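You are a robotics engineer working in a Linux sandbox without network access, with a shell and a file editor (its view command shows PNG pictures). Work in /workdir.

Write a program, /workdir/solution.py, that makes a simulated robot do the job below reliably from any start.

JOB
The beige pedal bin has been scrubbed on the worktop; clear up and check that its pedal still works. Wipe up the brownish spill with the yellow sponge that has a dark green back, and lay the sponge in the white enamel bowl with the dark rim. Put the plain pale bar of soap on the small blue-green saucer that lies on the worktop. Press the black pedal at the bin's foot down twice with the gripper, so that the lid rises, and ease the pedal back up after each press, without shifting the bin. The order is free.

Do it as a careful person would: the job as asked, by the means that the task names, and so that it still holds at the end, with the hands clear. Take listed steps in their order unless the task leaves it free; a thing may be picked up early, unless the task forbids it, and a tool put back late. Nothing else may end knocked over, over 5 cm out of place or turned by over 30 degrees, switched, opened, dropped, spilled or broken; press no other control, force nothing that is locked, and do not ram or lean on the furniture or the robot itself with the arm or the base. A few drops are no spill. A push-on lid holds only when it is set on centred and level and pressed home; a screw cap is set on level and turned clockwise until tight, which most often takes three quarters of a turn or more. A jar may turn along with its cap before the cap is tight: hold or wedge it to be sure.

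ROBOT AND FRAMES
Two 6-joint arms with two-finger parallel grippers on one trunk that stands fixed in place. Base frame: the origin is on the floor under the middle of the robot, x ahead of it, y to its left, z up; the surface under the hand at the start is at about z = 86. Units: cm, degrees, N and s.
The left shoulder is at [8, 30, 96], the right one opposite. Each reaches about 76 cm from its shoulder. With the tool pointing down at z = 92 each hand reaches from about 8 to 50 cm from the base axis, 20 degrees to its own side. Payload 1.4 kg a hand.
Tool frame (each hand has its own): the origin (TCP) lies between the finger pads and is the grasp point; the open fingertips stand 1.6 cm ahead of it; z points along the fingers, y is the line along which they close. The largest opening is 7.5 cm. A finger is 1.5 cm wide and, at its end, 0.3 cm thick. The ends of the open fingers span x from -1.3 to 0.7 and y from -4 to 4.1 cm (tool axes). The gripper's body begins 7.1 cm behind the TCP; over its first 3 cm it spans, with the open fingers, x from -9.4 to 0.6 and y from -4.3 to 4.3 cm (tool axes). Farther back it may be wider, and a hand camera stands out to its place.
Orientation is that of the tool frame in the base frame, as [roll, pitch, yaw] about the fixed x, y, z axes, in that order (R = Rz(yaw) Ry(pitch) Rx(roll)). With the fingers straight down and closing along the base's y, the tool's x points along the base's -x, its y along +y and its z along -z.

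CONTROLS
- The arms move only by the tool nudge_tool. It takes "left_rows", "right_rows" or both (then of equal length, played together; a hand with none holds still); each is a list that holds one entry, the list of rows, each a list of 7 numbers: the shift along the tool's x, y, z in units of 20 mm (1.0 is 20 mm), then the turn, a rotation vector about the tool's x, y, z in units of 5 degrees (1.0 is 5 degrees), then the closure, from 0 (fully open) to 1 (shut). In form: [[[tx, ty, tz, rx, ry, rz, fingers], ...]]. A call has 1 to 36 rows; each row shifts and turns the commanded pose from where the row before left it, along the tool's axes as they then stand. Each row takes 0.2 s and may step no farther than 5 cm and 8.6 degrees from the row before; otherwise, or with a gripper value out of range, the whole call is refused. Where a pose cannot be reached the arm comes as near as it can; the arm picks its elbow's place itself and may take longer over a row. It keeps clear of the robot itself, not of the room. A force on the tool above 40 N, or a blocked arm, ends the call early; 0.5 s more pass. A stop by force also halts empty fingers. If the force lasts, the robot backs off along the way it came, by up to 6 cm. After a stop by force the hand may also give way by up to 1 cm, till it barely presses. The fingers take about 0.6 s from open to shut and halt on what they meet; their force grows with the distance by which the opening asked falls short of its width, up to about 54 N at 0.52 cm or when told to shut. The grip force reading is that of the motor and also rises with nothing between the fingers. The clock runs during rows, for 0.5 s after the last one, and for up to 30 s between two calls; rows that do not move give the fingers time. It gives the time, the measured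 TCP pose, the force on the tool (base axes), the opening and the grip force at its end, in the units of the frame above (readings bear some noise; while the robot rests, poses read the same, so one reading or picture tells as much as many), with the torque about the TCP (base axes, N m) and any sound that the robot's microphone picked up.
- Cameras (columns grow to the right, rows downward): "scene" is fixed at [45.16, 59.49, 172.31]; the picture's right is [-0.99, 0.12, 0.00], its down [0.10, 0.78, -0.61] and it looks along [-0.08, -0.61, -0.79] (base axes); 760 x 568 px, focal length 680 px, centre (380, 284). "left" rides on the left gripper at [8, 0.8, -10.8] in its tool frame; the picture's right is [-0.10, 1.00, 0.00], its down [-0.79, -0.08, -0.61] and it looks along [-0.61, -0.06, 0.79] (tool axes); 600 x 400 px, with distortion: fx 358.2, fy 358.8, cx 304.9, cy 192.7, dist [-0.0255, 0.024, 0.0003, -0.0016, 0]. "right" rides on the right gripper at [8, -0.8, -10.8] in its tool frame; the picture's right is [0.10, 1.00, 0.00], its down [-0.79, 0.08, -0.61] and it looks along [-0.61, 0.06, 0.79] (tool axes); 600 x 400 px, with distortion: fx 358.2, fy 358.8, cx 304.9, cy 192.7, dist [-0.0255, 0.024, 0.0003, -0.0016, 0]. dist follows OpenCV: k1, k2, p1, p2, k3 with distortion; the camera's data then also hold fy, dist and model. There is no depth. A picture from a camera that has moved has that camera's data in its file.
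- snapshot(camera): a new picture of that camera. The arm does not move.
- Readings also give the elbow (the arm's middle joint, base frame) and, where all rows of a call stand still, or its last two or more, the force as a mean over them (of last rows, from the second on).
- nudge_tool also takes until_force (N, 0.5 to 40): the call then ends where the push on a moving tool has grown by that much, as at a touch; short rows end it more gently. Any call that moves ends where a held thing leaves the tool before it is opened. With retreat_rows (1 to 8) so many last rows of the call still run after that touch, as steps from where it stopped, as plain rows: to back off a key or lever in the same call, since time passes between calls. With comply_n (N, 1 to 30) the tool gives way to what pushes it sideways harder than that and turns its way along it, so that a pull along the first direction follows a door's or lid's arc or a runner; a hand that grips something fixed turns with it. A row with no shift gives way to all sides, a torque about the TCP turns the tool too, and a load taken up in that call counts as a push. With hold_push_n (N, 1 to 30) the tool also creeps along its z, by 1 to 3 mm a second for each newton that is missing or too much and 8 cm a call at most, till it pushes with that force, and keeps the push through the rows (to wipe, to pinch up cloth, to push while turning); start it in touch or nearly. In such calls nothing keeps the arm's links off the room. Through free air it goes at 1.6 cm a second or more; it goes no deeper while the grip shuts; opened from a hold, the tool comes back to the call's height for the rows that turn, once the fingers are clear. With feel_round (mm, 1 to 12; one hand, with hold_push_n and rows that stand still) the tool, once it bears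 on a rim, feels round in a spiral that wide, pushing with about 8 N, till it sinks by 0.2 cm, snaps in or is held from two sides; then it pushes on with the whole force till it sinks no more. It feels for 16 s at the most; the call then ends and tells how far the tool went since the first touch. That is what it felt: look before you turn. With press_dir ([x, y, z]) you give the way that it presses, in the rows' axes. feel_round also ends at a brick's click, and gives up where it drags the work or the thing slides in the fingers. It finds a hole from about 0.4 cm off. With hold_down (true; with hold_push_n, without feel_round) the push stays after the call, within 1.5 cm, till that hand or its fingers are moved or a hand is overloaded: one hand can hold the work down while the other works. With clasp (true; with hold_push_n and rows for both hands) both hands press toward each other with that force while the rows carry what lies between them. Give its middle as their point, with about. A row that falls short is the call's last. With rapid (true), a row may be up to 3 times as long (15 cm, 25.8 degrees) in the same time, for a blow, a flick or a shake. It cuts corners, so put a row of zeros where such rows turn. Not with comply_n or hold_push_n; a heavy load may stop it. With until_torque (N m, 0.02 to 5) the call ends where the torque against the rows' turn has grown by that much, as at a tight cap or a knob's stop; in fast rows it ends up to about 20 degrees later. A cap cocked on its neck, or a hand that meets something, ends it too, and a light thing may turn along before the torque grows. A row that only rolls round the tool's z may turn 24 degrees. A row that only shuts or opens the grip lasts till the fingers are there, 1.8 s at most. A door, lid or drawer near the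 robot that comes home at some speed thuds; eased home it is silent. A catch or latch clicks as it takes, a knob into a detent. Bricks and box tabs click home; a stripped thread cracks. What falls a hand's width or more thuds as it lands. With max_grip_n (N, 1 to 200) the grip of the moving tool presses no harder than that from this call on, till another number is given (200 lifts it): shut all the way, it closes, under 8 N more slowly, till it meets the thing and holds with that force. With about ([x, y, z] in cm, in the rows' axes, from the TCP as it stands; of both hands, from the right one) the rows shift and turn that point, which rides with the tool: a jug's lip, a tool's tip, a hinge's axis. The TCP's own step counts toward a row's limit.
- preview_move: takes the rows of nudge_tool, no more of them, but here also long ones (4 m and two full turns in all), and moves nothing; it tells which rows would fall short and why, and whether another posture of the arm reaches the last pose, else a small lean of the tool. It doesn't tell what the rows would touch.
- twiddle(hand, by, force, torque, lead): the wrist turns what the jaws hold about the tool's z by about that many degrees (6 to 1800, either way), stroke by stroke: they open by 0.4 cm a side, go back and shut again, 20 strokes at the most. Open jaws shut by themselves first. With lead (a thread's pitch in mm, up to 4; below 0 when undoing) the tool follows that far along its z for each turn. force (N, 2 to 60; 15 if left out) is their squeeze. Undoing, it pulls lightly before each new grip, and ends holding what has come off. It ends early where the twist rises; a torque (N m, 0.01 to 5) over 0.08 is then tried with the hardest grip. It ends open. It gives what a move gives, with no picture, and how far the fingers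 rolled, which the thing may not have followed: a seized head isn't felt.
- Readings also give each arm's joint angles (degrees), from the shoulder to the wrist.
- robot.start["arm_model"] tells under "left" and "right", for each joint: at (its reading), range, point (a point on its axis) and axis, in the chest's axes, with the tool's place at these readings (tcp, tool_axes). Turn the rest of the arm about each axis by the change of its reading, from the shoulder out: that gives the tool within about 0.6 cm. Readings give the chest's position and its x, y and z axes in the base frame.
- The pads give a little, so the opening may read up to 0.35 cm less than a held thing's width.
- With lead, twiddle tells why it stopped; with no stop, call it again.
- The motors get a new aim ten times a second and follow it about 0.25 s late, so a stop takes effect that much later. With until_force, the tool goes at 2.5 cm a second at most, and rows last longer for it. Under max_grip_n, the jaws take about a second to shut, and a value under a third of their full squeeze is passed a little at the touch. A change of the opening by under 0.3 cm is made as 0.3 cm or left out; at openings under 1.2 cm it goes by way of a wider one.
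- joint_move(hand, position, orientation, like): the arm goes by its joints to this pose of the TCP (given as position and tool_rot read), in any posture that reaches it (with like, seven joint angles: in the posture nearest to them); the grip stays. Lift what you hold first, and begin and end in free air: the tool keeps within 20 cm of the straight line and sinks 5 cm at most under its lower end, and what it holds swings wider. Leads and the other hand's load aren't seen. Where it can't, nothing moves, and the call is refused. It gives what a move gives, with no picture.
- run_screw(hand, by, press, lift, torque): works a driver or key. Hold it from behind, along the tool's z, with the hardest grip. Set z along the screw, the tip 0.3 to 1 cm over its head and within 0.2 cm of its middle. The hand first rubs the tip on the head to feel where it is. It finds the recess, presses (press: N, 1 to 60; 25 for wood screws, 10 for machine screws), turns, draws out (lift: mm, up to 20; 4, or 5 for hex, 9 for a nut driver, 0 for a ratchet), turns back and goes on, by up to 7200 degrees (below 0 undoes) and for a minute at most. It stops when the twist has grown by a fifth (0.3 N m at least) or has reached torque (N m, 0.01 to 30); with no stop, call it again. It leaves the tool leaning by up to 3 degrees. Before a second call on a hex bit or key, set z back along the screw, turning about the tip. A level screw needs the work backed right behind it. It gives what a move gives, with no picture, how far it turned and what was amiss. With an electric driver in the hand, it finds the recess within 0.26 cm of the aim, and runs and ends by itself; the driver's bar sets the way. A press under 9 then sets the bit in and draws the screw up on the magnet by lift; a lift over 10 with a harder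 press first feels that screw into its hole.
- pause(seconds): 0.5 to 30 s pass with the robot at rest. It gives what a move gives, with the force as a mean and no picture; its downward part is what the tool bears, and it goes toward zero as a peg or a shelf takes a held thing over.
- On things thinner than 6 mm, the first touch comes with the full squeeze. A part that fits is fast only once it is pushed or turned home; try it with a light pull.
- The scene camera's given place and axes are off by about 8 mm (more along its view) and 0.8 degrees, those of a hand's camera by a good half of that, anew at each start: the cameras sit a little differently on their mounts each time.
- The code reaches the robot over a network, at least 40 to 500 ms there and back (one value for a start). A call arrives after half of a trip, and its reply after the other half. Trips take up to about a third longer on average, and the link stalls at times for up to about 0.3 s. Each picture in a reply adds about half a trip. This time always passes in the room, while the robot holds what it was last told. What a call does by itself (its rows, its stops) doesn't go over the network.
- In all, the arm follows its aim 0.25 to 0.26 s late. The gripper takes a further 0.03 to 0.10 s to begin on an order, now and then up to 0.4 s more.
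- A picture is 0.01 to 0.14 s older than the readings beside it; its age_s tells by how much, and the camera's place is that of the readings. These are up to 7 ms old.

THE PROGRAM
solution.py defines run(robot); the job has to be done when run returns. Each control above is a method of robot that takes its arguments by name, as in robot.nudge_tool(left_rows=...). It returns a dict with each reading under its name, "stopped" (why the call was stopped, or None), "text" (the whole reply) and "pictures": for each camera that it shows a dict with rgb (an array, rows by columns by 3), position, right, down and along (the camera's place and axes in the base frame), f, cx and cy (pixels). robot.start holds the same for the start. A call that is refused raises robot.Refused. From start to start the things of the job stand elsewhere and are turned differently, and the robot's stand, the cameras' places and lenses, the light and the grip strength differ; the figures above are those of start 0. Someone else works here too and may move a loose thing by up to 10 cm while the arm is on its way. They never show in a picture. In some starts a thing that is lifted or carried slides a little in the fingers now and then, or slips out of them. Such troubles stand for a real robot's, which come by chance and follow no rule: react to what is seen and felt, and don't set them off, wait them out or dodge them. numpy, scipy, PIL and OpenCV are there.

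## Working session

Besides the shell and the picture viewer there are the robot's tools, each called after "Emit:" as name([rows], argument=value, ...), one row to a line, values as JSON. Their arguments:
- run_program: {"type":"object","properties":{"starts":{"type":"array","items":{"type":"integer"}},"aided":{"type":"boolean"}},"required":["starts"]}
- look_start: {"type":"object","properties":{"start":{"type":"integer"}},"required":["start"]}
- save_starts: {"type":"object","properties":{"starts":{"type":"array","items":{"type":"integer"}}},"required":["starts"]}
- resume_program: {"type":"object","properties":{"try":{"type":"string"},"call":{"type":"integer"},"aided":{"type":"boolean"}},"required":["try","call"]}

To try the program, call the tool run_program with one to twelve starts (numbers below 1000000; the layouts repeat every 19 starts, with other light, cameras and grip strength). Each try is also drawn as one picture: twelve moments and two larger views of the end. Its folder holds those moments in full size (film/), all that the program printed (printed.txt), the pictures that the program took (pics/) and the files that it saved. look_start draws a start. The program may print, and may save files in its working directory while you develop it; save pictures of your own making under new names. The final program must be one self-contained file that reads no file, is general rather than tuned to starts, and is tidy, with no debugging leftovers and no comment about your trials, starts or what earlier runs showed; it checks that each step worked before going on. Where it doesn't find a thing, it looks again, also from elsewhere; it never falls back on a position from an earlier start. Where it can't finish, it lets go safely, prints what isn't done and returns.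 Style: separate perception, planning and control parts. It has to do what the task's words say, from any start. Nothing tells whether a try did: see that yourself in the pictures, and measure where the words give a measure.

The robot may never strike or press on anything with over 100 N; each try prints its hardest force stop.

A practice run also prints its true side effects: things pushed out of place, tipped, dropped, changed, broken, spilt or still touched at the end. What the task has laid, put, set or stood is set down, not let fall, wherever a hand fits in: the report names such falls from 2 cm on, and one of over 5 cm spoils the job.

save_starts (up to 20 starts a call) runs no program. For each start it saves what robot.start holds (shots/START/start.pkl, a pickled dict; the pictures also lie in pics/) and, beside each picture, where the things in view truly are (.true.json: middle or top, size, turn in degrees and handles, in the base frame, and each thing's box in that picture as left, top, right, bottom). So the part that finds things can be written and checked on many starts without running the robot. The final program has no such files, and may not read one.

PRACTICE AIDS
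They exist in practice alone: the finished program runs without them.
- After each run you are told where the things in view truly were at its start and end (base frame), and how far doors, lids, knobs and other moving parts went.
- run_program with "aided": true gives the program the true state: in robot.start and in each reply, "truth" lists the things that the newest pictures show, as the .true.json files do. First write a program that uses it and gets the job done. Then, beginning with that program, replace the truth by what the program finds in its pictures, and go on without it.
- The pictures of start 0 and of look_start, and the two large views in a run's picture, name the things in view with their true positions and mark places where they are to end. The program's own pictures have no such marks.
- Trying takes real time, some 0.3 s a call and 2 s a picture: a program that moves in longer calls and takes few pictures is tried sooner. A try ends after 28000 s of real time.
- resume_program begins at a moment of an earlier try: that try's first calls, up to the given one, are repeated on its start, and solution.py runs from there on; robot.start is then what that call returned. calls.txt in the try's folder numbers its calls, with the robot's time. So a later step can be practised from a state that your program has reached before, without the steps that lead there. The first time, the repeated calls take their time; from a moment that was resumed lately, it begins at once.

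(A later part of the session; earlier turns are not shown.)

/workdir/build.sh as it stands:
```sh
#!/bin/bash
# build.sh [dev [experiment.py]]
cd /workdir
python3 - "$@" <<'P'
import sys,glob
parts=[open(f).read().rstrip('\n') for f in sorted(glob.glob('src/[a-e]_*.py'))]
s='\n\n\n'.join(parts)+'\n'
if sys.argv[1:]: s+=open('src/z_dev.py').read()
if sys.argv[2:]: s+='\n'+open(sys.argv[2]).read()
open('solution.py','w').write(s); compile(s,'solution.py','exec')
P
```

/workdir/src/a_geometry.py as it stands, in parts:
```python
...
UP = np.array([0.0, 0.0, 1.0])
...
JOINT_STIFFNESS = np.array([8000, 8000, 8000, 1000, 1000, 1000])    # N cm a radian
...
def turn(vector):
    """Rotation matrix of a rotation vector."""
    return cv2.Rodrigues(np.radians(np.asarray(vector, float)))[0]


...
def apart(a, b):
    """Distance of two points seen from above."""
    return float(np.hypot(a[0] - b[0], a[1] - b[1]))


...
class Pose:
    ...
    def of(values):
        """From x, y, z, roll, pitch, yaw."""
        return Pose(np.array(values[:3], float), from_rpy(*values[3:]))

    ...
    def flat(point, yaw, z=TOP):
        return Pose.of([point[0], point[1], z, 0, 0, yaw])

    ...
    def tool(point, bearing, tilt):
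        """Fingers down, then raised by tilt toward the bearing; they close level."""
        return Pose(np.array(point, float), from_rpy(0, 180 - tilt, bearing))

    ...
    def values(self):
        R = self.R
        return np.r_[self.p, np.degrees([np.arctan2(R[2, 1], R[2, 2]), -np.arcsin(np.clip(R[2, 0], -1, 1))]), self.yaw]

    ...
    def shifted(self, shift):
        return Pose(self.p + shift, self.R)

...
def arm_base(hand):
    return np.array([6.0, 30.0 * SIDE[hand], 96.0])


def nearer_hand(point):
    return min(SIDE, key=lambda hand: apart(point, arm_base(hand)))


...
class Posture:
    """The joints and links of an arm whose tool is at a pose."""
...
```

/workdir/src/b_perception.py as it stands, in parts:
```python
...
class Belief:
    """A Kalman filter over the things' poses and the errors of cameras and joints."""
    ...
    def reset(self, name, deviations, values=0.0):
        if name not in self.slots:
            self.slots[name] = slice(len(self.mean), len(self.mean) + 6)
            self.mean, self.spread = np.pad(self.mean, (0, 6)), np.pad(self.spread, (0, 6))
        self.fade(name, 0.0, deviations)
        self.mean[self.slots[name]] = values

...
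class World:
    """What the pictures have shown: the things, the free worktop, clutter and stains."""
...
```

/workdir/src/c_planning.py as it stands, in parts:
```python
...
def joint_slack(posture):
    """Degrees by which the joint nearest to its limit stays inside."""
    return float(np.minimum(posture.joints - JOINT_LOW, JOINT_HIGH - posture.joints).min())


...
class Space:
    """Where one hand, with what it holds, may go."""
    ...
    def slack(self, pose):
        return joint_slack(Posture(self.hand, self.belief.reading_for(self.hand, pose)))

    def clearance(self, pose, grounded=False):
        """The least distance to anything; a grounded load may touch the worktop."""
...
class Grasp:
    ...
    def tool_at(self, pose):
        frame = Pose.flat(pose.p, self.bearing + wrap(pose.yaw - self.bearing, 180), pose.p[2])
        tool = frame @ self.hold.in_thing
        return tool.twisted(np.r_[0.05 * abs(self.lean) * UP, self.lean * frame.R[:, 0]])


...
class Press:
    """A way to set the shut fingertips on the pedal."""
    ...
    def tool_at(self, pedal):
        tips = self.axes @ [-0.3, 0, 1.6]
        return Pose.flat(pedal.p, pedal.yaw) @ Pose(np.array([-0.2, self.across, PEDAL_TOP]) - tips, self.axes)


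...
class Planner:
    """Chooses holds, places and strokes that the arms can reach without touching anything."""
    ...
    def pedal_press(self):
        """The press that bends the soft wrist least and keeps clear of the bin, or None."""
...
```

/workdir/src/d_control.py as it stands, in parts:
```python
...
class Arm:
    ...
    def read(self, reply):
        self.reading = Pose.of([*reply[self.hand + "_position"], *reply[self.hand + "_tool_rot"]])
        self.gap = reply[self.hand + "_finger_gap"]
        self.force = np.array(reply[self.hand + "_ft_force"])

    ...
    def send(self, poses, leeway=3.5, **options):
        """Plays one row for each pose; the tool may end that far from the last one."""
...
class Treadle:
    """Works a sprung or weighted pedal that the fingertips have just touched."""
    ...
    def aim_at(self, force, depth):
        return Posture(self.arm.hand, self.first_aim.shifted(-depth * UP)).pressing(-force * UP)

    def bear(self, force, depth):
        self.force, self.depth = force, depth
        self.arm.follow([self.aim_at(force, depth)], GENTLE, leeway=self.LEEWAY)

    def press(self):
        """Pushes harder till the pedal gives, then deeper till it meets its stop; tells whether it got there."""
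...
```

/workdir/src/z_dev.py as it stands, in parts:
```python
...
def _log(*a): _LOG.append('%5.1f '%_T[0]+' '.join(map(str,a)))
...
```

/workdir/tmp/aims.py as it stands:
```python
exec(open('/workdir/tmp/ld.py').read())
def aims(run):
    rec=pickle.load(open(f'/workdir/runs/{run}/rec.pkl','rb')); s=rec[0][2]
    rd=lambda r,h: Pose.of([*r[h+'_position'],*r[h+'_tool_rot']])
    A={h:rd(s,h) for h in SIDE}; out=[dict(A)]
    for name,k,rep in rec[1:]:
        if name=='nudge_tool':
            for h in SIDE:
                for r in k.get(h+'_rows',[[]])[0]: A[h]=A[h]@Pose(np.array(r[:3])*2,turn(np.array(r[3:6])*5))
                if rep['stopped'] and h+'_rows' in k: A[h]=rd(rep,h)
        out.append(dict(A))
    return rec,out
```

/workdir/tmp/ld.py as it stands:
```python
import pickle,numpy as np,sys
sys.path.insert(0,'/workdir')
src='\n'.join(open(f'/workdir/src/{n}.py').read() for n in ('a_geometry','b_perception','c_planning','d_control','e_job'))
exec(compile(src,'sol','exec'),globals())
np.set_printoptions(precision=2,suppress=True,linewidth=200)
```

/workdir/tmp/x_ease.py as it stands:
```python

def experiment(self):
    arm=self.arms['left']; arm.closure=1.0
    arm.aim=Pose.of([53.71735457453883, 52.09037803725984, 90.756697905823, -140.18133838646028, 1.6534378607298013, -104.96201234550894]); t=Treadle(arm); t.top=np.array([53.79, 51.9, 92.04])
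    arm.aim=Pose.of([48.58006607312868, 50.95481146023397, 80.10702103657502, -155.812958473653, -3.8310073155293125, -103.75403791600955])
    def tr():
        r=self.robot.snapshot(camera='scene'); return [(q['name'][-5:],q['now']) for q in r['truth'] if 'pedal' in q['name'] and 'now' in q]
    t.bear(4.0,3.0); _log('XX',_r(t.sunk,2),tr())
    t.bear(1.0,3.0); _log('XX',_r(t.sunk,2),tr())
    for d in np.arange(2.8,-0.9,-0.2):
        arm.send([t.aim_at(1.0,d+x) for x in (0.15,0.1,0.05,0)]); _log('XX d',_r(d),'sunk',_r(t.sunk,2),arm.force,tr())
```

View /workdir/tmp/v.png

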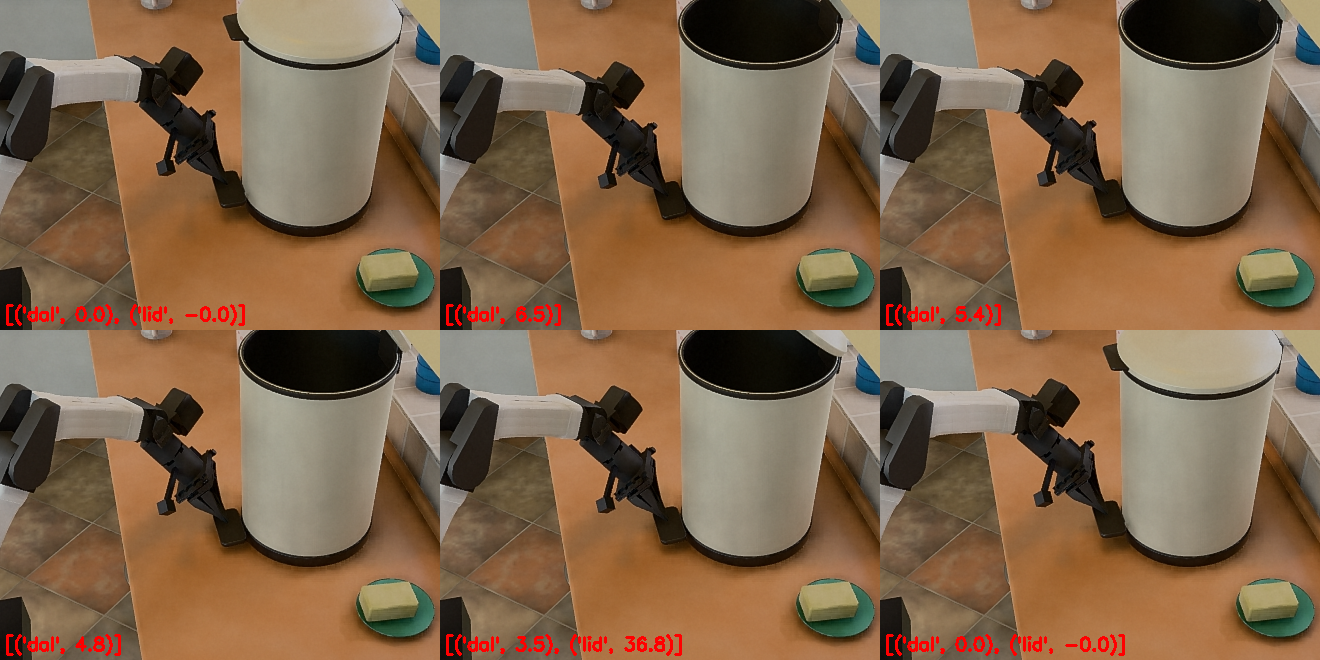

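```bash
cd /workdir; cat tmp/t_plan.py | head -40; cat tmp/t_pp.py | head -30
```

```text
import sys; exec(open('tmp/t_det.py').read().split("if __name__")[0]); exec(open('src/c_planning.py').read())
def layout(i):
    T={}
    for s in (i,i+19):
        for c in ('scene','left','right'):
            try: T.update(truth(json.load(open(f'shots/{s}/pics/000_{c}.true.json'))['things']))
            except Exception as e: pass
    T['pedal']=Pose.flat(T['pedal'].p,0)
    B=Belief()
    for n in T: B.reset(n,Belief.LYING,T[n].values)
    return T,B
def hs(h): return f'{h.hand[0]}{h.tilt}/{h.offset}'
if __name__=='__main__':
  for i in (map(int,sys.argv[1:]) if sys.argv[1:] else range(19)):
    T,B=layout(i); c=T['pedal'].p+[-5,-37,0]; spill=ring(4.8,0)+c
    P=Planner(B,[(T['pedal'].p+[0,-70,0],3.0)]); o=f'{i:2d} '; t0=time.time()
    def spots(thing):
        S=[np.array([x,y,TOP]) for x in np.arange(T['pedal'].p[0]-13,66,3) for y in np.arange(-40,40,3)]
        return [s for s in S if all(apart(s,p.p)>MODELS[n].size[0]/2+8 for n,p in B.things.items() if n!=thing) and (thing=='sponge' or apart(s,c)>11) and apart(s,T['pedal'].p+[15,0,0])>21]
    def do(thing,use,offs):
        global o
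        for k in range(3):
            r=P.transfer(thing,use,offs,spots(thing))
            if not r: o+='NONE '; return
            h,tool,down=r; o+=hs(h)
            if down is None: o+=f'(c{use(h)[0]:.1f}) '; return h,tool
            q=down@h.in_thing.inverse; o+=f'>[{q.p[0]:.0f},{q.p[1]:.0f}] '; B.reset(thing,Belief.LYING,q.values)
    o+='soap '; r=do('soap',lambda h:P.placing(h,'saucer'),(0,1.2,2.2,2.8))
    if r:
        h,tool=r; it=h.in_thing.inverse; pl=P.placing(h,'saucer')[1]
        rt=P.space(h.hand,gap=5.5,load=load_balls('soap',it),ignored=['soap']).route(backed(tool,CARRY_RISE),above_target(pl,it,'saucer'))
        o+='rt '+(f'{len(rt)} z{max(p.p[2] for p in rt):.0f} ' if rt else 'NOROUTE ')
    B.reset('soap',Belief.LYING,T['saucer'].shifted([0,0,.7]).values)
    o+='| wipe '; r=do('sponge',lambda h:P.strokes(h,spill),(0,1.0))
    if r: B.reset('sponge',Belief.LYING,(P.strokes(r[0],spill)[1][0]@r[0].in_thing.inverse).values)
    o+='| bowl '; r=do('sponge',lambda h:P.placing(h,'bowl'),(0,1.2,2.2,3.2))
    if r:
        h,tool=r; it=h.in_thing.inverse; pl=P.placing(h,'bowl')[1]
        rt=P.space(h.hand,gap=5.5,load=load_balls('sponge',it),ignored=['sponge']).route(backed(tool,CARRY_RISE),above_target(pl,it,'bowl'))
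        o+='rt '+(f'{len(rt)} z{max(p.p[2] for p in rt):.0f} ' if rt else 'NOROUTE ')
import sys; exec(open('tmp/t_plan.py').read().split("if __name__=='__main__':\n  for i in (map")[0])
for i in (0,8,2,14):
    T,B=layout(i); W=World(); W.belief=B; ped=T['pedal']; res=[]
    B.reset('soap',Belief.LYING,T['saucer'].shifted([0,0,.7]).values)
    for hand in ['left']:
      S=Space(W,hand,gap=0,ignored=['pedal'])
      for bearing,tilt,roll,py in product(range(-75,76,15),range(20,52,4),range(-90,91,30),(-2,0,2)):
        R=Pose.tool([0,0,0],bearing,tilt).R@turn([0,0,roll]); t=Pose(np.zeros(3),R); t=t.shifted(ped.carry([-0.3,py,PEDAL_TOP])-t.carry([0,0,1.6]))
        P=Posture(hand,t)
        if joint_slack(P)<10: continue
        aim=P.pressing(-16*UP); tw=t.twist_to(aim)
        if np.linalg.norm(tw[3:])>20: continue
        c=min(S.clearance(t),S.clearance(t.shifted(4*UP)))
        if c>1.3: res.append((np.linalg.norm(tw[3:]),np.linalg.norm(tw[:3]),c,bearing,tilt,roll,py,(Posture(hand,aim).joints-P.joints).round().tolist()))
    res.sort(); print(i,ped.p)
    for r in res[:4]+[r for r in res if r[5]==0][:3]+[r for r in res if r[6]==0 and r[3]==0][:2]: print('  %.1f deg %.1f cm clr %.1f'%r[:3],r[3:])
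```

```bash
cd /workdir; export OMP_NUM_THREADS=1; cat > tmp/lays.py <<'E'
exec(open('/workdir/tmp/ld.py').read())
import json,time
NAMES={'pedal':'pedal','bowl':'corn basin','saucer':'saucer','sponge':'sponge','soap':'olive soap bar'}
def layout(i):
    T={}
    for s in (i,i+19):
        for c in ('scene','left','right'):
            for t in json.load(open(f'/workdir/shots/{s}/pics/000_{c}.true.json'))['things']:
                for n,k in NAMES.items():
                    if t['name']==k: T[n]=Pose.flat(t['centre'],0 if n=='pedal' else t.get('yaw',0))
    W=World()
    for n in T: W.belief.reset(n,Belief.LYING,T[n].values)
    return T,W
def compliance(P):
    J=np.cross(P.axes,P.tool.p-P.pivots).T
    return J@np.diag(1/JOINT_STIFFNESS)@J.T
E
cat > tmp/t_pp.py <<'E'
exec(open('/workdir/tmp/lays.py').read())
seen=set()
for i in range(19):
    T,W=layout(i); ped=T['pedal']; res=[]
    key=tuple(ped.p[:2].round())
    if key in seen: continue
    seen.add(key)
    W.belief.reset('soap',Belief.LYING,T['saucer'].shifted([0,0,.7]).values); W.belief.reset('sponge',Belief.LYING,T['bowl'].shifted([0,0,.7]).values)
    hand=nearer_hand(ped.p); S=Space(W,hand,gap=0,ignored=['pedal'])
    pr=Planner(W).pedal_press(); P=Posture(pr.hand,pr.tool_at(ped)); C=compliance(P)
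    print(i,ped.p[:2],'dist %.0f'%apart(ped.p,arm_base(hand)),'now k=%.1f Kzz=%.1f'%(1/C[2,2],np.linalg.inv(C)[2,2]),P.joints.round(),'clr %.1f'%S.clearance(P.tool))
    for bearing,tilt,roll,py in product(range(-60,61,15),range(12,44,3),range(-120,121,30),(-2,0,2)):
        t=Press(hand,Pose.tool([0,0,0],bearing,tilt).R@turn([0,0,roll]),py).tool_at(ped); P=Posture(hand,t)
        if joint_slack(P)<8: continue
        res.append((compliance(P)[2,2],bearing,tilt,roll,py,t,P))
    res.sort(key=lambda r:r[0]); n=0
    for r in res:
        c=S.clearance(r[5])
        if c>1.5 and S.clearance(r[5].shifted(-2.7*UP))>0.5:
            C=compliance(r[6]); print('    k=%.1f Kzz=%.1f clr %.1f'%(1/C[2,2],np.linalg.inv(C)[2,2],c),r[1:5],r[6].joints.round(),'slack up',round(S.slack(r[5].shifted(4*UP)))); n+=1
            if n>=2: break
E
time python3 tmp/t_pp.py
```

```text
0 [50. 30.] dist 44 now k=1.9 Kzz=4.4 [-14.  13. 118.  13.  18.  67.] clr 2.2
    k=2.5 Kzz=3.4 clr 1.8 (-45, 27, -120, 2) [ 17.  29.  90.  48. -24. -61.] slack up 30
    k=2.5 Kzz=3.4 clr 1.8 (45, 27, 120, -2) [-17.  29.  90.  48.  24.  61.] slack up 30
1 [50. 35.] dist 44 now k=2.0 Kzz=4.0 [ 22.  16. 114.  17. -23. -60.] clr 2.2
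    k=2.5 Kzz=3.6 clr 1.7 (-60, 39, 30, 2) [ 20.  28.  88.  56. -38. 107.] slack up 8
    k=2.5 Kzz=3.2 clr 1.8 (-45, 27, -120, 2) [ 23.  33.  82.  53. -25. -54.] slack up 24
2 [55. 30.] dist 49 now k=1.7 Kzz=3.5 [ 12.  22. 106.  16. -17. -68.] clr 2.2
    k=2.1 Kzz=2.8 clr 1.8 (-45, 27, -120, 2) [ 15.  40.  72.  54. -23. -63.] slack up 24
    k=2.1 Kzz=2.8 clr 1.8 (45, 27, 120, -2) [-15.  40.  72.  54.  23.  63.] slack up 24
3 [55. 20.] dist 50 now k=1.8 Kzz=3.0 [-26.  30.  94.  24.  25.  57.] clr 2.2
    k=2.2 Kzz=2.5 clr 1.8 (45, 27, 120, -2) [-26.  52.  51.  68.  25.  51.] slack up 7
    k=2.1 Kzz=2.7 clr 2.0 (30, 30, 90, -2) [-25.  43.  66.  53.  24.  39.] slack up 24
5 [55. 25.] dist 49 now k=1.7 Kzz=3.3 [-19.  25. 101.  19.  21.  62.] clr 2.2
    k=2.2 Kzz=3.0 clr 1.7 (60, 39, -30, -2) [ -18.   38.   71.   60.   38. -104.] slack up 11
    k=2.2 Kzz=2.7 clr 1.8 (45, 27, 120, -2) [-21.  45.  64.  60.  24.  57.] slack up 17
6 [50. 45.] dist 46 now k=2.0 Kzz=3.2 [ 35.  27.  98.  27. -29. -48.] clr 2.2
    k=2.4 Kzz=2.8 clr 1.8 (-45, 27, -120, 2) [ 34.  47.  58.  69. -26. -42.] slack up 8
    k=2.4 Kzz=3.0 clr 2.0 (-30, 30, -90, 2) [ 33.  39.  72.  54. -27. -30.] slack up 23
8 [50. 15.] dist 46 now k=2.0 Kzz=3.2 [-35.  27.  98.  27.  29.  48.] clr 2.2
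    k=2.4 Kzz=2.8 clr 1.8 (45, 27, 120, -2) [-34.  47.  58.  69.  26.  42.] slack up 8
    k=2.4 Kzz=3.0 clr 2.0 (30, 30, 90, -2) [-33.  39.  72.  54.  27.  30.] slack up 23
14 [55. 50.] dist 53 now k=1.7 Kzz=2.4 [ 36.  42.  73.  38. -30. -46.] clr 2.2
    k=2.0 Kzz=2.4 clr 2.0 (-15, 24, -90, 2) [ 33.  56.  41.  67. -18. -44.] slack up -8
    k=2.0 Kzz=2.4 clr 1.5 (-30, 24, -120, 0) [ 33.  57.  39.  72. -21. -59.] slack up -8
real	0m7.648s
user	0m7.528s
sys	0m0.059s
```

```bash
cd /workdir; python3 - <<'E'
exec(open('tmp/aims.py').read())
rec,A=aims('010_start14')
open('tmp/x_ease.py','w').write(f'''
def experiment(self):
    arm=self.arms['left']; arm.closure=1.0
    first=arm.aim=Pose.of({A[114]['left'].values.tolist()}); t=Treadle(arm)
    def heard(n): return [r['heard'] for _,_,r in _REC[n:] if r.get('heard')]
    def down():
        t.bear(8,0); t.bear(14,0.3); t.bear(15,1.2); t.bear(15,2.0); t.bear(14,2.7); t.bear(1.0,2.5)
    def ramp(v):
        arm.send([t.aim_at(1.0,d) for d in np.arange(2.5,-0.3,-v*.2)],leeway=9)
    def steps(s):
        o=[]
        for d in np.arange(2.3,0,-s):
            arm.send([t.aim_at(1.0,d)],leeway=9); o.append(round(t.sunk,2))
            if t.sunk<0.3: break
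        return o
    def pulses(n,brake):
        o=[]; d=2.3; last=t.sunk
        for k in range(45):
            arm.send([t.aim_at(1.0,d)]*n+[t.aim_at(1.0,d+brake)],leeway=9); adv=last-t.sunk; last=t.sunk; o.append((round(d,2),round(t.sunk,2)))
            d-=np.clip(0.12-adv*0.8,-0.3,0.12)
            if d<-0.3: break
        return o
    for name,f in (('ramp.1',lambda:ramp(.1)),('ramp.04',lambda:ramp(.04)),('steps.07',lambda:steps(.07)),('pulse2',lambda:pulses(2,0.8)),('pulse3',lambda:pulses(3,0.8))):
        down(); n=len(_REC); s0=t.sunk; o=f(); _log('XX',name,round(s0,2),heard(n),o)
''')
E
./build.sh dev tmp/x_ease.py
```

```text
(no output)
```

Emit:
resume_program(try="010_start14", call=114, aided=true)

```text
start 14: the program ran to its end; ended at 462 s after 112 calls; force stops 0; side effects: none; picture: runs/012_start14/film.png
truly, at the start (base frame, cm): sponge middle [42.3, -2.9, 87.6]; corn basin middle [70.2, -7.4, 88.8], turned 6.0 degrees; olive soap bar middle [46.9, 23.5, 87.7], turned 161.0 degrees; saucer middle [78.1, 24.5, 86.6], turned -49.0 degrees; pedal middle [55.0, 50.0, 89.9], turned to -0.0 degrees (shut 0.0, open 6.0); garlic middle [55.0, -20.0, 88.1], turned -90.0 degrees; odds drawer middle [55.5, -35.0, 70.8], slid to 0.0 (shut 0.0, open 35.1); towel drawer middle [55.5, 10.6, 70.9], slid to 0.0 (shut 0.0, open 35.1); pedal bin middle [70.0, 50.0, 103.2], turned -90.0 degrees; utensil drawer middle [55.4, 58.7, 70.8], slid to 0.0 (shut 0.0, open 35.1)
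truly, at the end (base frame, cm): sponge middle [69.0, -7.8, 89.0]; corn basin middle [70.2, -7.4, 88.8], turned 6.0 degrees; olive soap bar middle [76.7, 24.6, 88.8], turned 176.0 degrees; saucer middle [78.1, 24.5, 86.6], turned -49.0 degrees; pedal middle [55.0, 50.0, 89.9], turned to -0.0 degrees (shut 0.0, open 6.0); pedal bin middle [70.0, 50.0, 103.2], turned -90.0 degrees; utensil drawer middle [55.4, 58.7, 70.8], slid to 0.0 (shut 0.0, open 35.1); pedal bin lid middle [69.9, 50.0, 122.3], turned to -0.0 degrees (shut 0.0, open 94.0)
truly, parts that move: pedal turns from 0 (shut) to 6 (open) degrees: -0 at the start, -0 to 6.5 on the way, -0 at the end; odds drawer slides from 0 (shut) to 351 (open) mm: 0 at the start, 0 to 0 on the way, 0 at the end; towel drawer slides from 0 (shut) to 351 (open) mm: 0 at the start, 0 to 0 on the way, 0 at the end; utensil drawer slides from 0 (shut) to 351 (open) mm: 0 at the start, 0 to 0 on the way, 0 at the end; pedal bin lid turns from 0 (shut) to 94 (open) degrees: -0 at the start, -0 to 28.9 on the way, -0 at the end
cpu 1 heard ['click', 'thud', 'click', 'thud', 'click', 'thud', 'thud', 'thud'] []
```

```bash
cd /workdir; grep -E 'XX' runs/012_start14/log.txt | sed 's/np.float64//g; s/, /,/g' | cut -c1-900
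```

```text
247.9 XX ramp.1 2.72 ['thud'] None
335.1 XX ramp.04 2.76 ['thud'] None
345.8 XX steps.07 0.2 ['thud'] [(0.04)]
400.2 XX pulse2 0.01 [] [(2.3,(0.12)),((2.18),(0.1)),((2.08),(0.09)),((1.96),(0.09)),((1.84),(0.03)),((1.77),(0.03)),((1.65),(0.05)),((1.53),(0.03)),((1.43),(0.01)),((1.32),(0.02)),((1.2),(0.0)),((1.1),(0.01)),((0.98),(-0.03)),((0.89),(-0.04)),((0.78),(-0.04)),((0.66),(-0.1)),((0.59),(-0.1)),((0.47),(-0.12)),((0.36),(-0.33)),((0.41),(-0.28)),((0.29),(-0.23)),((0.17),(-0.39)),((0.18),(-0.43)),((0.09),(-0.7)),((0.19),(-0.57)),((0.07),(-0.51)),((-0.05),(-0.51)),((-0.17),(-0.9)),((0.02),(-0.67)),((-0.1),(-0.53)),((-0.22),(-0.7)),((-0.2),(-0.86)),((-0.2),(-0.61))]
462.3 XX pulse3 0.05 [] [(2.3,(0.08)),((2.18),(0.09)),((2.06),(0.07)),((1.96),(0.06)),((1.84),(0.04)),((1.74),(0.04)),((1.62),(-0.01)),((1.54),(0.01)),((1.42),(-0.01)),((1.32),(-0.01)),((1.2),(-0.01)),((1.08),(-0.04)),((0.98),(-0.03)),((0.86),(-0.06)),((0.76),(-0.06)),((0.64),(-0.18)),((0.62),(-0.08)),((0.5),(-0.09)),((0.39),(-0.18)),((0.34),(-0.3)),((0.32),(-0.47)),((0.33),(-0.16)),((0.21),(-0.15)),((0.09),(-0.43)),((0.2),(-0.38)),((0.08),(-0.58)),((0.12),(-0.43)),((-0.0),(-0.33)),((-0.12),(-0.43)),((-0.16),(-0.83)),((0.04),(-0.58)),((-0.08),(-0.62)),((-0.17),(-0.66)),((-0.26),(-0.64))]
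```

```bash
cd /workdir; python3 - <<'E'
exec(open('tmp/aims.py').read())
rec,A=aims('010_start14')
open('tmp/x_ease.py','w').write(f'''
def experiment(self):
    arm=self.arms['left']; arm.closure=1.0
    first=arm.aim=Pose.of({A[114]['left'].values.tolist()}); Treadle.LEEWAY=20; top=arm.reading.p
    def heard(n): return [r['heard'] for _,_,r in _REC[n:] if r.get('heard')]
    def pulses(t,n,brake):
        o=[]; F=5.0; t.bear(F+brake,t.sunk-0.5); last=t.sunk
        for k in range(50):
            d=t.sunk-0.4; m=len(_REC)
            arm.send([t.aim_at(F,d)]*n+[t.aim_at(F+brake,d)],leeway=20); adv=last-t.sunk; last=t.sunk; o.append('%.1f:%.2f%s'%(F,t.sunk,'T' if heard(m) else ''))
            F+=np.clip((adv-0.1)*5,-0.5,2)
            if t.sunk<0.25 or F<-2: break
        return ' '.join(o)
    for name,n,b in (('p2',2,3.0),('p1',1,3.0),('p3',3,3.0)):
        t=Treadle(arm); t.top=top; t.first_aim=first
        ok=t.press(); m=len(_REC); s0=t.sunk; o=pulses(t,n,b); t.bear(0,0); _log('XX',name,ok,round(s0,2),heard(m),o)
''')
E
./build.sh dev tmp/x_ease.py
```

```text
(no output)
```

Emit:
resume_program(try="010_start14", call=114, aided=true)

```text
start 14: the program ran to its end; ended at 382 s after 128 calls; force stops 0; side effects: bin pedal is still touched; picture: runs/013_start14/film.png
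truly, at the start (base frame, cm): sponge middle [42.3, -2.9, 87.6]; corn basin middle [70.2, -7.4, 88.8], turned 6.0 degrees; olive soap bar middle [46.9, 23.5, 87.7], turned 161.0 degrees; saucer middle [78.1, 24.5, 86.6], turned -49.0 degrees; pedal middle [55.0, 50.0, 89.9], turned to -0.0 degrees (shut 0.0, open 6.0); garlic middle [55.0, -20.0, 88.1], turned -90.0 degrees; odds drawer middle [55.5, -35.0, 70.8], slid to 0.0 (shut 0.0, open 35.1); towel drawer middle [55.5, 10.6, 70.9], slid to 0.0 (shut 0.0, open 35.1); pedal bin middle [70.0, 50.0, 103.2], turned -90.0 degrees; utensil drawer middle [55.4, 58.7, 70.8], slid to 0.0 (shut 0.0, open 35.1)
truly, at the end (base frame, cm): sponge middle [69.0, -7.8, 89.0]; corn basin middle [70.2, -7.4, 88.8], turned 6.0 degrees; olive soap bar middle [76.7, 24.6, 88.8], turned 176.0 degrees; saucer middle [78.1, 24.5, 86.6], turned -49.0 degrees; pedal middle [55.0, 50.0, 89.9], turned to 0.0 degrees (shut 0.0, open 6.0); pedal bin middle [70.0, 50.0, 103.2], turned -90.0 degrees; utensil drawer middle [55.4, 58.7, 70.8], slid to 0.0 (shut 0.0, open 35.1); pedal bin lid middle [69.9, 50.0, 122.3], turned to -0.0 degrees (shut 0.0, open 94.0)
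truly, parts that move: pedal turns from 0 (shut) to 6 (open) degrees: -0 at the start, -0 to 6.5 on the way, 0 at the end; odds drawer slides from 0 (shut) to 351 (open) mm: 0 at the start, 0 to 0 on the way, 0 at the end; towel drawer slides from 0 (shut) to 351 (open) mm: 0 at the start, 0 to 0 on the way, 0 at the end; utensil drawer slides from 0 (shut) to 351 (open) mm: 0 at the start, 0 to 0 on the way, 0 at the end; pedal bin lid turns from 0 (shut) to 94 (open) degrees: -0 at the start, -0 to 39.7 on the way, -0 at the end
cpu 1 heard ['click', 'thud', 'click', 'thud', 'click', 'thud'] []
```

```bash
cd /workdir; grep -E 'XX|TROUB' runs/013_start14/log.txt | cut -c1-900
```

```text
271.0 XX p2 True 3.39 ['thud'] 5.0:3.09 4.6:3.10 4.1:3.07 3.7:3.10 3.2:3.05 3.0:3.03 2.6:3.01 2.2:3.00 1.8:2.98 1.4:2.94 1.0:2.92 0.7:2.91 0.2:2.89 -0.2:2.89 -0.7:2.84 -0.9:2.82 -1.4:2.81 -1.8:2.73 -1.9:2.58 -1.6:2.43 -1.4:2.02 0.1:1.55 2.0:1.08 3.9:0.71 5.2:0.37T 6.4:0.39 5.9:0.37 5.5:0.36 5.1:0.32 4.7:0.32 4.2:0.32 3.7:0.26 3.5:0.25 3.1:0.25 2.6:0.24
308.8 XX p1 True 3.39 [] 5.0:3.10 4.5:3.05 4.2:3.05 3.7:3.03 3.4:3.02 2.9:3.01 2.5:2.97 2.2:2.98 1.7:2.92 1.5:2.94 1.0:2.90 0.7:2.91 0.2:2.89 -0.2:2.86 -0.6:2.84 -1.0:2.77 -1.1:2.76 -1.6:2.75
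382.2 XX p3 True 3.41 ['thud'] 5.0:3.15 4.6:3.12 4.2:3.09 3.9:3.12 3.4:3.09 3.0:3.07 2.6:3.03 2.3:3.05 1.8:3.02 1.5:2.96 1.3:2.98 0.8:2.91 0.6:2.93 0.1:2.89 -0.2:2.88 -0.6:2.91 -1.1:2.78 -1.0:2.31 0.9:2.19 1.0:2.12 0.8:1.83 1.8:1.58 2.5:1.24 3.7:0.83 5.3:0.38T 7.0:0.41 6.5:0.36 6.3:0.39 5.8:0.39 5.3:0.32 5.1:0.34 4.6:0.30 4.3:0.30 3.8:0.29 3.4:0.26 3.0:0.19
```

```bash
cd /workdir; python3 - <<'E'
exec(open('tmp/aims.py').read())
rec,A=aims('010_start14')
open('tmp/x_ease.py','w').write(f'''
def experiment(self):
    arm=self.arms['left']; arm.closure=1.0
    first=arm.aim=Pose.of({A[114]['left'].values.tolist()}); Treadle.LEEWAY=20; top=arm.reading.p
    def heard(n): return [r['heard'] for _,_,r in _REC[n:] if r.get('heard')]
    def pulses(t,n,brake,slow):
        o=[]; F=1.0; t.bear(F+brake,t.sunk-0.5); last=t.sunk; still=0
        for k in range(60):
            d=t.sunk-0.4; m=len(_REC)
            arm.send([t.aim_at(F,d)]*n+[t.aim_at(F+brake,d)],leeway=20); adv=last-t.sunk; last=t.sunk; o.append('%.1f:%.2f%s'%(F,t.sunk,'T' if heard(m) else ''))
            want=np.interp(t.sunk,[0.8,1.8],[slow,0.25])
            F+=4*adv+np.clip((adv-want)*2.5,-0.6,1.5)
            still=still+1 if adv<0.03 else 0
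            if (t.sunk<0.6 and still>=5) or F<-5: break
        return ' '.join(o)
    for name,n,b,slow in (('p2',2,4.0,.12),('p3',3,4.0,.12),('p2',2,4.0,.2),('p1',1,4.0,.12)):
        t=Treadle(arm); t.top=top; t.first_aim=first
        ok=t.press(); m=len(_REC); s0=t.sunk; o=pulses(t,n,b,slow); t.bear(0,0); _log('XX',name,ok,round(s0,2),heard(m),o)
''')
E
./build.sh dev tmp/x_ease.py
```

```text
(no output)
```

Emit:
resume_program(try="010_start14", call=114, aided=true)

```text
start 14: the program ran to its end; ended at 472 s after 196 calls; force stops 0; side effects: bin pedal is still touched; picture: runs/014_start14/film.png
truly, at the start (base frame, cm): sponge middle [42.3, -2.9, 87.6]; corn basin middle [70.2, -7.4, 88.8], turned 6.0 degrees; olive soap bar middle [46.9, 23.5, 87.7], turned 161.0 degrees; saucer middle [78.1, 24.5, 86.6], turned -49.0 degrees; pedal middle [55.0, 50.0, 89.9], turned to -0.0 degrees (shut 0.0, open 6.0); garlic middle [55.0, -20.0, 88.1], turned -90.0 degrees; odds drawer middle [55.5, -35.0, 70.8], slid to 0.0 (shut 0.0, open 35.1); towel drawer middle [55.5, 10.6, 70.9], slid to 0.0 (shut 0.0, open 35.1); pedal bin middle [70.0, 50.0, 103.2], turned -90.0 degrees; utensil drawer middle [55.4, 58.7, 70.8], slid to 0.0 (shut 0.0, open 35.1)
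truly, at the end (base frame, cm): sponge middle [69.0, -7.8, 89.0]; corn basin middle [70.2, -7.4, 88.8], turned 6.0 degrees; olive soap bar middle [76.7, 24.6, 88.8], turned 176.0 degrees; saucer middle [78.1, 24.5, 86.6], turned -49.0 degrees; pedal middle [55.0, 50.0, 89.9], turned to 0.0 degrees (shut 0.0, open 6.0); pedal bin middle [70.0, 50.0, 103.2], turned -90.0 degrees; utensil drawer middle [55.4, 58.7, 70.8], slid to 0.0 (shut 0.0, open 35.1); pedal bin lid middle [69.9, 50.0, 122.3], turned to -0.0 degrees (shut 0.0, open 94.0)
truly, parts that move: pedal turns from 0 (shut) to 6 (open) degrees: -0 at the start, -0 to 6.5 on the way, 0 at the end; odds drawer slides from 0 (shut) to 351 (open) mm: 0 at the start, 0 to 0 on the way, 0 at the end; towel drawer slides from 0 (shut) to 351 (open) mm: 0 at the start, 0 to 0 on the way, 0 at the end; utensil drawer slides from 0 (shut) to 351 (open) mm: 0 at the start, 0 to 0 on the way, 0 at the end; pedal bin lid turns from 0 (shut) to 94 (open) degrees: -0 at the start, -0 to 40.8 on the way, -0 at the end
cpu 1 heard ['click', 'click', 'thud', 'click', 'thud', 'click', 'thud'] []
```

```bash
cd /workdir; grep -E 'XX|TROUB' runs/014_start14/log.txt | cut -c1-900
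```

```text
266.6 XX p2 True 3.39 [] 1.0:2.97 0.6:2.88 0.6:2.85 0.2:2.95 -0.8:2.90 -1.1:2.81 -1.2:2.78 -1.6:2.72 -1.8:2.61 -1.7:2.39 -0.9:1.99 1.0:1.79 1.7:1.46 3.3:1.25 4.3:1.06 5.1:0.95 5.5:0.77 6.3:0.72 6.4:0.57 7.0:0.51 7.1:0.47 7.1:0.44 7.0:0.43 6.8:0.44 6.4:0.43 6.2:0.40 6.0:0.39 5.8:0.39 5.5:0.38 5.3:0.37 5.0:0.37
340.3 XX p3 True 3.38 ['thud'] 1.0:3.00 0.3:2.87 0.5:2.84 0.1:2.76 0.0:2.78 -0.7:2.66 -0.5:2.47 0.1:2.37 0.1:2.15 0.9:2.05 0.9:1.68 2.8:1.36 4.4:1.07 5.9:0.95 6.3:0.87 6.5:0.79 6.7:0.67 7.2:0.62 7.2:0.57 7.2:0.47T 7.6:0.51 7.0:0.48 6.9:0.49 6.6:0.43 6.6:0.47 6.1:0.45 5.9:0.43 5.7:0.42 5.5:0.39 5.4:0.42 4.9:0.36 5.0:0.35 4.8:0.34 4.5:0.35 4.2:0.34 3.9:0.33
420.2 XX p2 True 3.39 ['thud'] 1.0:3.02 0.6:2.97 0.3:2.96 -0.2:2.84 -0.1:2.87 -0.8:2.85 -1.3:2.85 -1.9:2.84 -2.4:2.75 -2.5:2.62 -2.3:2.27 -0.6:1.82 1.7:1.33 4.3:1.09 5.3:1.00 5.4:0.87 5.7:0.79 5.7:0.65 6.2:0.43T 7.1:0.48 6.3:0.44 6.0:0.40 5.8:0.42 5.2:0.38 4.9:0.35 4.6:0.33 4.3:0.32 3.8:0.34 3.2:0.31 2.9:0.27 2.6:0.29 2.0:0.23 1.9:0.23 1.4:0.26 0.7:0.22 0.5:0.19 0.2:0.16 -0.1:0.14 -0.5:0.14 -1.0:0.11 -1.3:0.13 -1.9:0.04 -1.9:0.05 -2.4:0.04 -2.9:0.03 -3.3:0.01 -3.7:0.00
471.9 XX p1 True 3.36 ['thud'] 1.0:2.94 0.6:2.95 -0.1:2.91 -0.4:2.92 -1.1:2.87 -1.4:2.74 -1.2:2.72 -1.7:2.69 -2.1:2.52 -1.6:2.48 -2.0:2.35 -1.7:2.17 -1.2:1.93 -0.3:1.55 1.7:1.31 2.8:1.15 3.4:0.98 4.1:0.84 4.7:0.67 5.5:0.64 5.4:0.49 6.1:0.43T 6.2:0.42 6.0:0.44 5.5:0.40 5.5:0.38 5.3:0.39 5.0:0.37 4.8:0.36 4.5:0.38
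```

```bash
cd /workdir; python3 - <<'E'
exec(open('tmp/aims.py').read())
rec,A=aims('010_start14')
open('tmp/x_ease.py','w').write(f'''
def experiment(self):
    arm=self.arms['left']; arm.closure=1.0
    first=arm.aim=Pose.of({A[114]['left'].values.tolist()}); Treadle.LEEWAY=20; top=arm.reading.p
    def heard(n): return [r['heard'] for _,_,r in _REC[n:] if r.get('heard')]
    def tr():
        r=self.robot.snapshot(camera='scene'); return '(%s)'%'/'.join(str(q['now']) for q in r['truth'] if 'pedal' in q['name'] and 'now' in q)
    def pulses(t,n,brake,slow):
        o=[]; F=0.0; t.bear(F+brake,t.sunk-0.5); last=t.sunk; still=0
        for k in range(60):
            d=t.sunk-0.4; m=len(_REC)
            arm.send([t.aim_at(F,d)]*n+[t.aim_at(F+brake,d)],leeway=20); adv=last-t.sunk; last=t.sunk; x=tr() if t.sunk<1.15 else ''; o.append('%.1f:%.2f%s%s'%(F,t.sunk,x,'T' if heard(m) else ''))
            want=np.interp(t.sunk,[0.8,1.8],[slow,0.25])
            F+=4*adv+np.clip((adv-want)*2.5,-0.6,1.5)
            still=still+1 if adv<0.03 else 0
            if x.endswith('0.0)') or F<-5: break
        return ' '.join(o)
    for name,n,b,slow in (('p2',2,4.0,.12),('p3',3,4.0,.08),('p4',4,2.0,.1)):
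        t=Treadle(arm); t.top=top; t.first_aim=first
        ok=t.press(); m=len(_REC); s0=t.sunk; o=pulses(t,n,b,slow); t.bear(0,0); _log('XX',name,ok,round(s0,2),heard(m),o)
    o=[]
    for F in (6,8,10,11,12,13,14,15): t.bear(F,0); o.append('%.1f:%.2f%s'%(F,t.sunk,tr()))
    _log('XX down',' '.join(o))
''')
E
./build.sh dev tmp/x_ease.py
```

```text
(no output)
```

Emit:
resume_program(try="010_start14", call=114, aided=true)

```text
start 14: the program ran to its end; ended at 367 s after 133 calls; force stops 0; side effects: bin pedal is still touched; picture: runs/015_start14/film.png
truly, at the start (base frame, cm): sponge middle [42.3, -2.9, 87.6]; corn basin middle [70.2, -7.4, 88.8], turned 6.0 degrees; olive soap bar middle [46.9, 23.5, 87.7], turned 161.0 degrees; saucer middle [78.1, 24.5, 86.6], turned -49.0 degrees; pedal middle [55.0, 50.0, 89.9], turned to -0.0 degrees (shut 0.0, open 6.0); garlic middle [55.0, -20.0, 88.1], turned -90.0 degrees; odds drawer middle [55.5, -35.0, 70.8], slid to 0.0 (shut 0.0, open 35.1); towel drawer middle [55.5, 10.6, 70.9], slid to 0.0 (shut 0.0, open 35.1); pedal bin middle [70.0, 50.0, 103.2], turned -90.0 degrees; utensil drawer middle [55.4, 58.7, 70.8], slid to 0.0 (shut 0.0, open 35.1)
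truly, at the end (base frame, cm): sponge middle [69.0, -7.8, 89.0]; corn basin middle [70.2, -7.4, 88.8], turned 6.0 degrees; olive soap bar middle [76.7, 24.6, 88.8], turned 176.0 degrees; saucer middle [78.1, 24.5, 86.6], turned -49.0 degrees; pedal middle [55.0, 50.0, 89.7], turned to 0.4 degrees (shut 0.0, open 6.0); pedal bin middle [70.0, 50.0, 103.2], turned -90.0 degrees; utensil drawer middle [55.4, 58.7, 70.8], slid to 0.0 (shut 0.0, open 35.1); pedal bin lid middle [70.1, 50.0, 123.3], turned to 4.5 degrees (shut 0.0, open 94.0)
truly, parts that move: pedal turns from 0 (shut) to 6 (open) degrees: -0 at the start, -0 to 6.5 on the way, 0.4 at the end; odds drawer slides from 0 (shut) to 351 (open) mm: 0 at the start, 0 to 0 on the way, 0 at the end; towel drawer slides from 0 (shut) to 351 (open) mm: 0 at the start, 0 to 0 on the way, 0 at the end; utensil drawer slides from 0 (shut) to 351 (open) mm: 0 at the start, 0 to 0 on the way, 0 at the end; pedal bin lid turns from 0 (shut) to 94 (open) degrees: -0 at the start, -0 to 37.3 on the way, 4.5 at the end
cpu 1 heard ['click', 'thud', 'click', 'thud', 'click', 'thud'] []
```

```bash
cd /workdir; grep -E 'XX|TROUB' runs/015_start14/log.txt | cut -c1-900
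```

```text
255.1 XX p2 True 3.39 ['thud'] 0.0:2.92 -0.4:2.68 0.6:2.69 -0.1:2.72 -0.8:2.65 -1.0:2.59 -1.2:2.42 -0.7:2.27 -0.4:1.98 0.9:1.68 2.3:1.47 3.1:1.24 4.2:1.14(1.9/19.4) 4.4:0.93(1.3/13.6) 5.4:0.81(0.9/9.9) 5.9:0.63(0.5/5.7) 6.8:0.66(0.5/4.7) 6.3:0.49(0.1/1.1) 7.1:0.47(0.0/0.1)T 6.9:0.42(0.0/-0.0)
303.6 XX p3 True 3.38 ['thud'] 0.0:2.95 -0.5:2.91 -0.9:2.86 -1.2:2.81 -1.5:2.79 -2.0:2.69 -1.9:2.61 -2.0:2.34 -0.9:2.16 -0.4:1.70 2.0:1.52 2.7:1.39 3.1:0.97(1.5/15.8) 5.6:0.72(0.7/7.4) 7.0:0.60(0.4/3.8) 7.6:0.50(0.0/0.5)T 8.0:0.50(0.0/0.3) 7.8:0.50(0.0/0.0)
355.1 XX p4 True 3.39 ['thud'] 0.0:2.83 -0.4:2.78 -0.7:2.78 -1.3:2.59 -0.7:2.47 -0.5:2.15 1.0:1.96 1.6:1.70 2.7:1.04(1.9/19.9) 6.6:0.98(1.4/14.6) 6.7:0.80(0.9/9.1) 7.6:0.76(0.9/9.0) 7.6:0.71(0.7/7.4) 7.7:0.68(0.6/6.5) 7.6:0.49(0.1/1.5) 8.6:0.46(0.0/0.1)T 8.6:0.44(0.0/-0.0)
366.4 XX down 6.0:0.26(0.0/-0.0) 8.0:0.33(0.0/-0.0) 10.0:0.41(0.0/-0.0) 11.0:0.45(0.0/0.0) 12.0:0.51(0.0/0.0) 13.0:0.58(0.1/0.7) 14.0:0.63(0.2/1.5) 15.0:0.78(0.4/4.5)
```

```bash
cd /workdir; cat > tmp/mk_ease.py <<'E'
import sys
exec(open('tmp/aims.py').read())
run,n0,cfg=sys.argv[1],int(sys.argv[2]),sys.argv[3]
rec,A=aims(run)
open('tmp/x_ease.py','w').write(f'''
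def experiment(self):
    arm=self.arms['left']; arm.closure=1.0
    first=arm.aim=Pose.of({A[n0]['left'].values.tolist()}); Treadle.LEEWAY=20; top=arm.reading.p
    def heard(n): return [r['heard'] for _,_,r in _REC[n:] if r.get('heard')]
    def pulses(t,burst,brake,slow,gain):
        o=[]; F=-1.0; t.bear(F+brake,t.sunk-0.5); last=t.sunk; still=0
        for k in range(70):
            d=t.sunk-0.4; m=len(_REC)
            arm.send([t.aim_at(F,d),t.aim_at(F+brake,d)]*burst,leeway=20); adv=last-t.sunk; last=t.sunk; o.append('%.1f:%.2f%s'%(F,t.sunk,'T' if heard(m) else ''))
            want=np.interp(t.sunk,[0.75,1.6],[slow,0.25])
            F+=4*adv+np.clip((adv-want)*gain,-0.6,1.5)
            still=still+want-adv if adv<0.5*want else 0
            if (t.sunk<0.6 and still*gain>1.2) or F<-6: break
        return ' '.join(x for x in o if float(x.split(':')[1][:4])<1.3)+' n=%d'%len(o)
    for c in {cfg}:
        t=Treadle(arm); t.top=top; t.first_aim=first
        ok=t.press(); m=len(_REC); s0=t.sunk; o=pulses(t,*c); t.bear(0,0); _log('XX',c,ok,heard(m),o)
''')
E
python3 tmp/mk_ease.py 010_start14 114 "((3,4,.07,3),(3,4,.07,3),(3,2.5,.07,3),(3,2.5,.07,3),(1,4,.04,4),(1,4,.04,4))"; ./build.sh dev tmp/x_ease.py
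```

```text
(no output)
```

Emit:
resume_program(try="010_start14", call=114, aided=true)

```text
start 14: the program ran to its end; ended at 614 s after 268 calls; force stops 0; side effects: bin pedal is still touched; picture: runs/016_start14/film.png
truly, at the start (base frame, cm): sponge middle [42.3, -2.9, 87.6]; corn basin middle [70.2, -7.4, 88.8], turned 6.0 degrees; olive soap bar middle [46.9, 23.5, 87.7], turned 161.0 degrees; saucer middle [78.1, 24.5, 86.6], turned -49.0 degrees; pedal middle [55.0, 50.0, 89.9], turned to -0.0 degrees (shut 0.0, open 6.0); garlic middle [55.0, -20.0, 88.1], turned -90.0 degrees; odds drawer middle [55.5, -35.0, 70.8], slid to 0.0 (shut 0.0, open 35.1); towel drawer middle [55.5, 10.6, 70.9], slid to 0.0 (shut 0.0, open 35.1); pedal bin middle [70.0, 50.0, 103.2], turned -90.0 degrees; utensil drawer middle [55.4, 58.7, 70.8], slid to 0.0 (shut 0.0, open 35.1)
truly, at the end (base frame, cm): sponge middle [69.0, -7.8, 89.0]; corn basin middle [70.2, -7.4, 88.8], turned 6.0 degrees; olive soap bar middle [76.7, 24.6, 88.8], turned 176.0 degrees; saucer middle [78.1, 24.5, 86.6], turned -49.0 degrees; pedal middle [55.0, 50.0, 89.9], turned to 0.0 degrees (shut 0.0, open 6.0); pedal bin middle [70.0, 50.0, 103.2], turned -90.0 degrees; utensil drawer middle [55.4, 58.7, 70.8], slid to 0.0 (shut 0.0, open 35.1); pedal bin lid middle [69.9, 50.0, 122.3], turned to -0.0 degrees (shut 0.0, open 94.0)
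truly, parts that move: pedal turns from 0 (shut) to 6 (open) degrees: -0 at the start, -0 to 6.5 on the way, 0 at the end; odds drawer slides from 0 (shut) to 351 (open) mm: 0 at the start, 0 to 0 on the way, 0 at the end; towel drawer slides from 0 (shut) to 351 (open) mm: 0 at the start, 0 to 0 on the way, 0 at the end; utensil drawer slides from 0 (shut) to 351 (open) mm: 0 at the start, 0 to 0 on the way, 0 at the end; pedal bin lid turns from 0 (shut) to 94 (open) degrees: -0 at the start, -0 to 41.3 on the way, -0 at the end
cpu 1 heard ['click', 'thud', 'click', 'thud', 'click', 'thud', 'click', 'thud', 'click', 'thud', 'click', 'thud'] []
```

```bash
cd /workdir; grep -E 'XX|TROUB' runs/016_start14/log.txt | cut -c1-500
```

```text
273.8 XX (3, 4, 0.07, 3) True ['thud'] 4.7:1.17 5.5:1.03 6.1:0.89 6.7:0.85 6.8:0.74 7.3:0.64 7.8:0.59 7.9:0.59 7.7:0.54 7.9:0.53T 7.7:0.49 7.8:0.51 7.5:0.48 7.5:0.46 7.4:0.46 7.2:0.45 7.0:0.44 6.9:0.41 n=25
338.6 XX (3, 4, 0.07, 3) True ['thud'] 3.9:0.85 8.0:0.89 7.5:0.83 7.6:0.81 7.5:0.65 8.4:0.63 8.4:0.63 8.1:0.71 7.4:0.51T 8.6:0.60 7.7:0.50 8.2:0.51 7.9:0.52 7.7:0.49 7.7:0.50 7.4:0.50 7.2:0.50 n=24
397.9 XX (3, 2.5, 0.07, 3) True ['thud'] 4.2:1.26 5.2:1.08 6.1:0.91 7.0:0.79 7.6:0.79 7.3:0.67 8.0:0.69 7.6:0.59 8.1:0.45T 8.9:0.50 8.3:0.47 8.3:0.46 8.2:0.45 8.0:0.46 7.8:0.43 n=21
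476.5 XX (3, 2.5, 0.07, 3) True ['thud'] 5.0:1.11 6.7:1.06 6.6:0.99 6.8:0.90 7.1:0.67 8.5:0.73 7.9:0.64 8.3:0.61 8.3:0.51 8.8:0.46T 8.9:0.47 8.6:0.47 8.4:0.49 8.1:0.44 8.2:0.45 7.9:0.46 7.6:0.42 7.7:0.43 7.4:0.44 7.2:0.40 7.2:0.42 6.9:0.42 6.7:0.41 6.5:0.38 6.5:0.40 6.2:0.38 n=31
531.4 XX (1, 4, 0.04, 4) True ['thud'] 2.1:1.02 4.0:0.77 5.8:0.62 6.9:0.60 6.9:0.56 7.0:0.56 6.9:0.54 6.9:0.55 6.6:0.52 6.7:0.47T 7.0:0.48 6.7:0.46 6.7:0.43 6.8:0.42 6.7:0.41 6.6:0.45 6.2:0.43 6.2:0.42 6.1:0.43 5.8:0.41 5.8:0.42 n=32
614.3 XX (1, 4, 0.04, 4) True ['thud'] 2.2:1.15 3.4:0.95 4.7:0.85 5.2:0.65 6.7:0.68 6.3:0.62 6.6:0.60 6.6:0.57 6.7:0.52 6.9:0.47T 7.1:0.49 6.8:0.49 6.7:0.46 6.7:0.47 6.5:0.43 6.7:0.43 6.5:0.41 6.5:0.46 5.9:0.47 5.7:0.42 5.9:0.40 5.9:0.38 5.9:0.39 5.7:0.42 5.3:0.41 5.2:0.36 5.5:0.42 4.8:0.37 5.1:0.38 4.8:0.35 4.9:0.39 4.4:0.39 4.3:0.36 4.3:0.38 4.0:0.36 4.0:0.36 3.9:0.31 4.1:0.35 3.6:0.35 3.5:0.28 3.9:0.31 3.5:0.31 3.3:0.31 3.1:0.30 3.1:0.30 2.9:0.31 2.7:0.33 n=57
```

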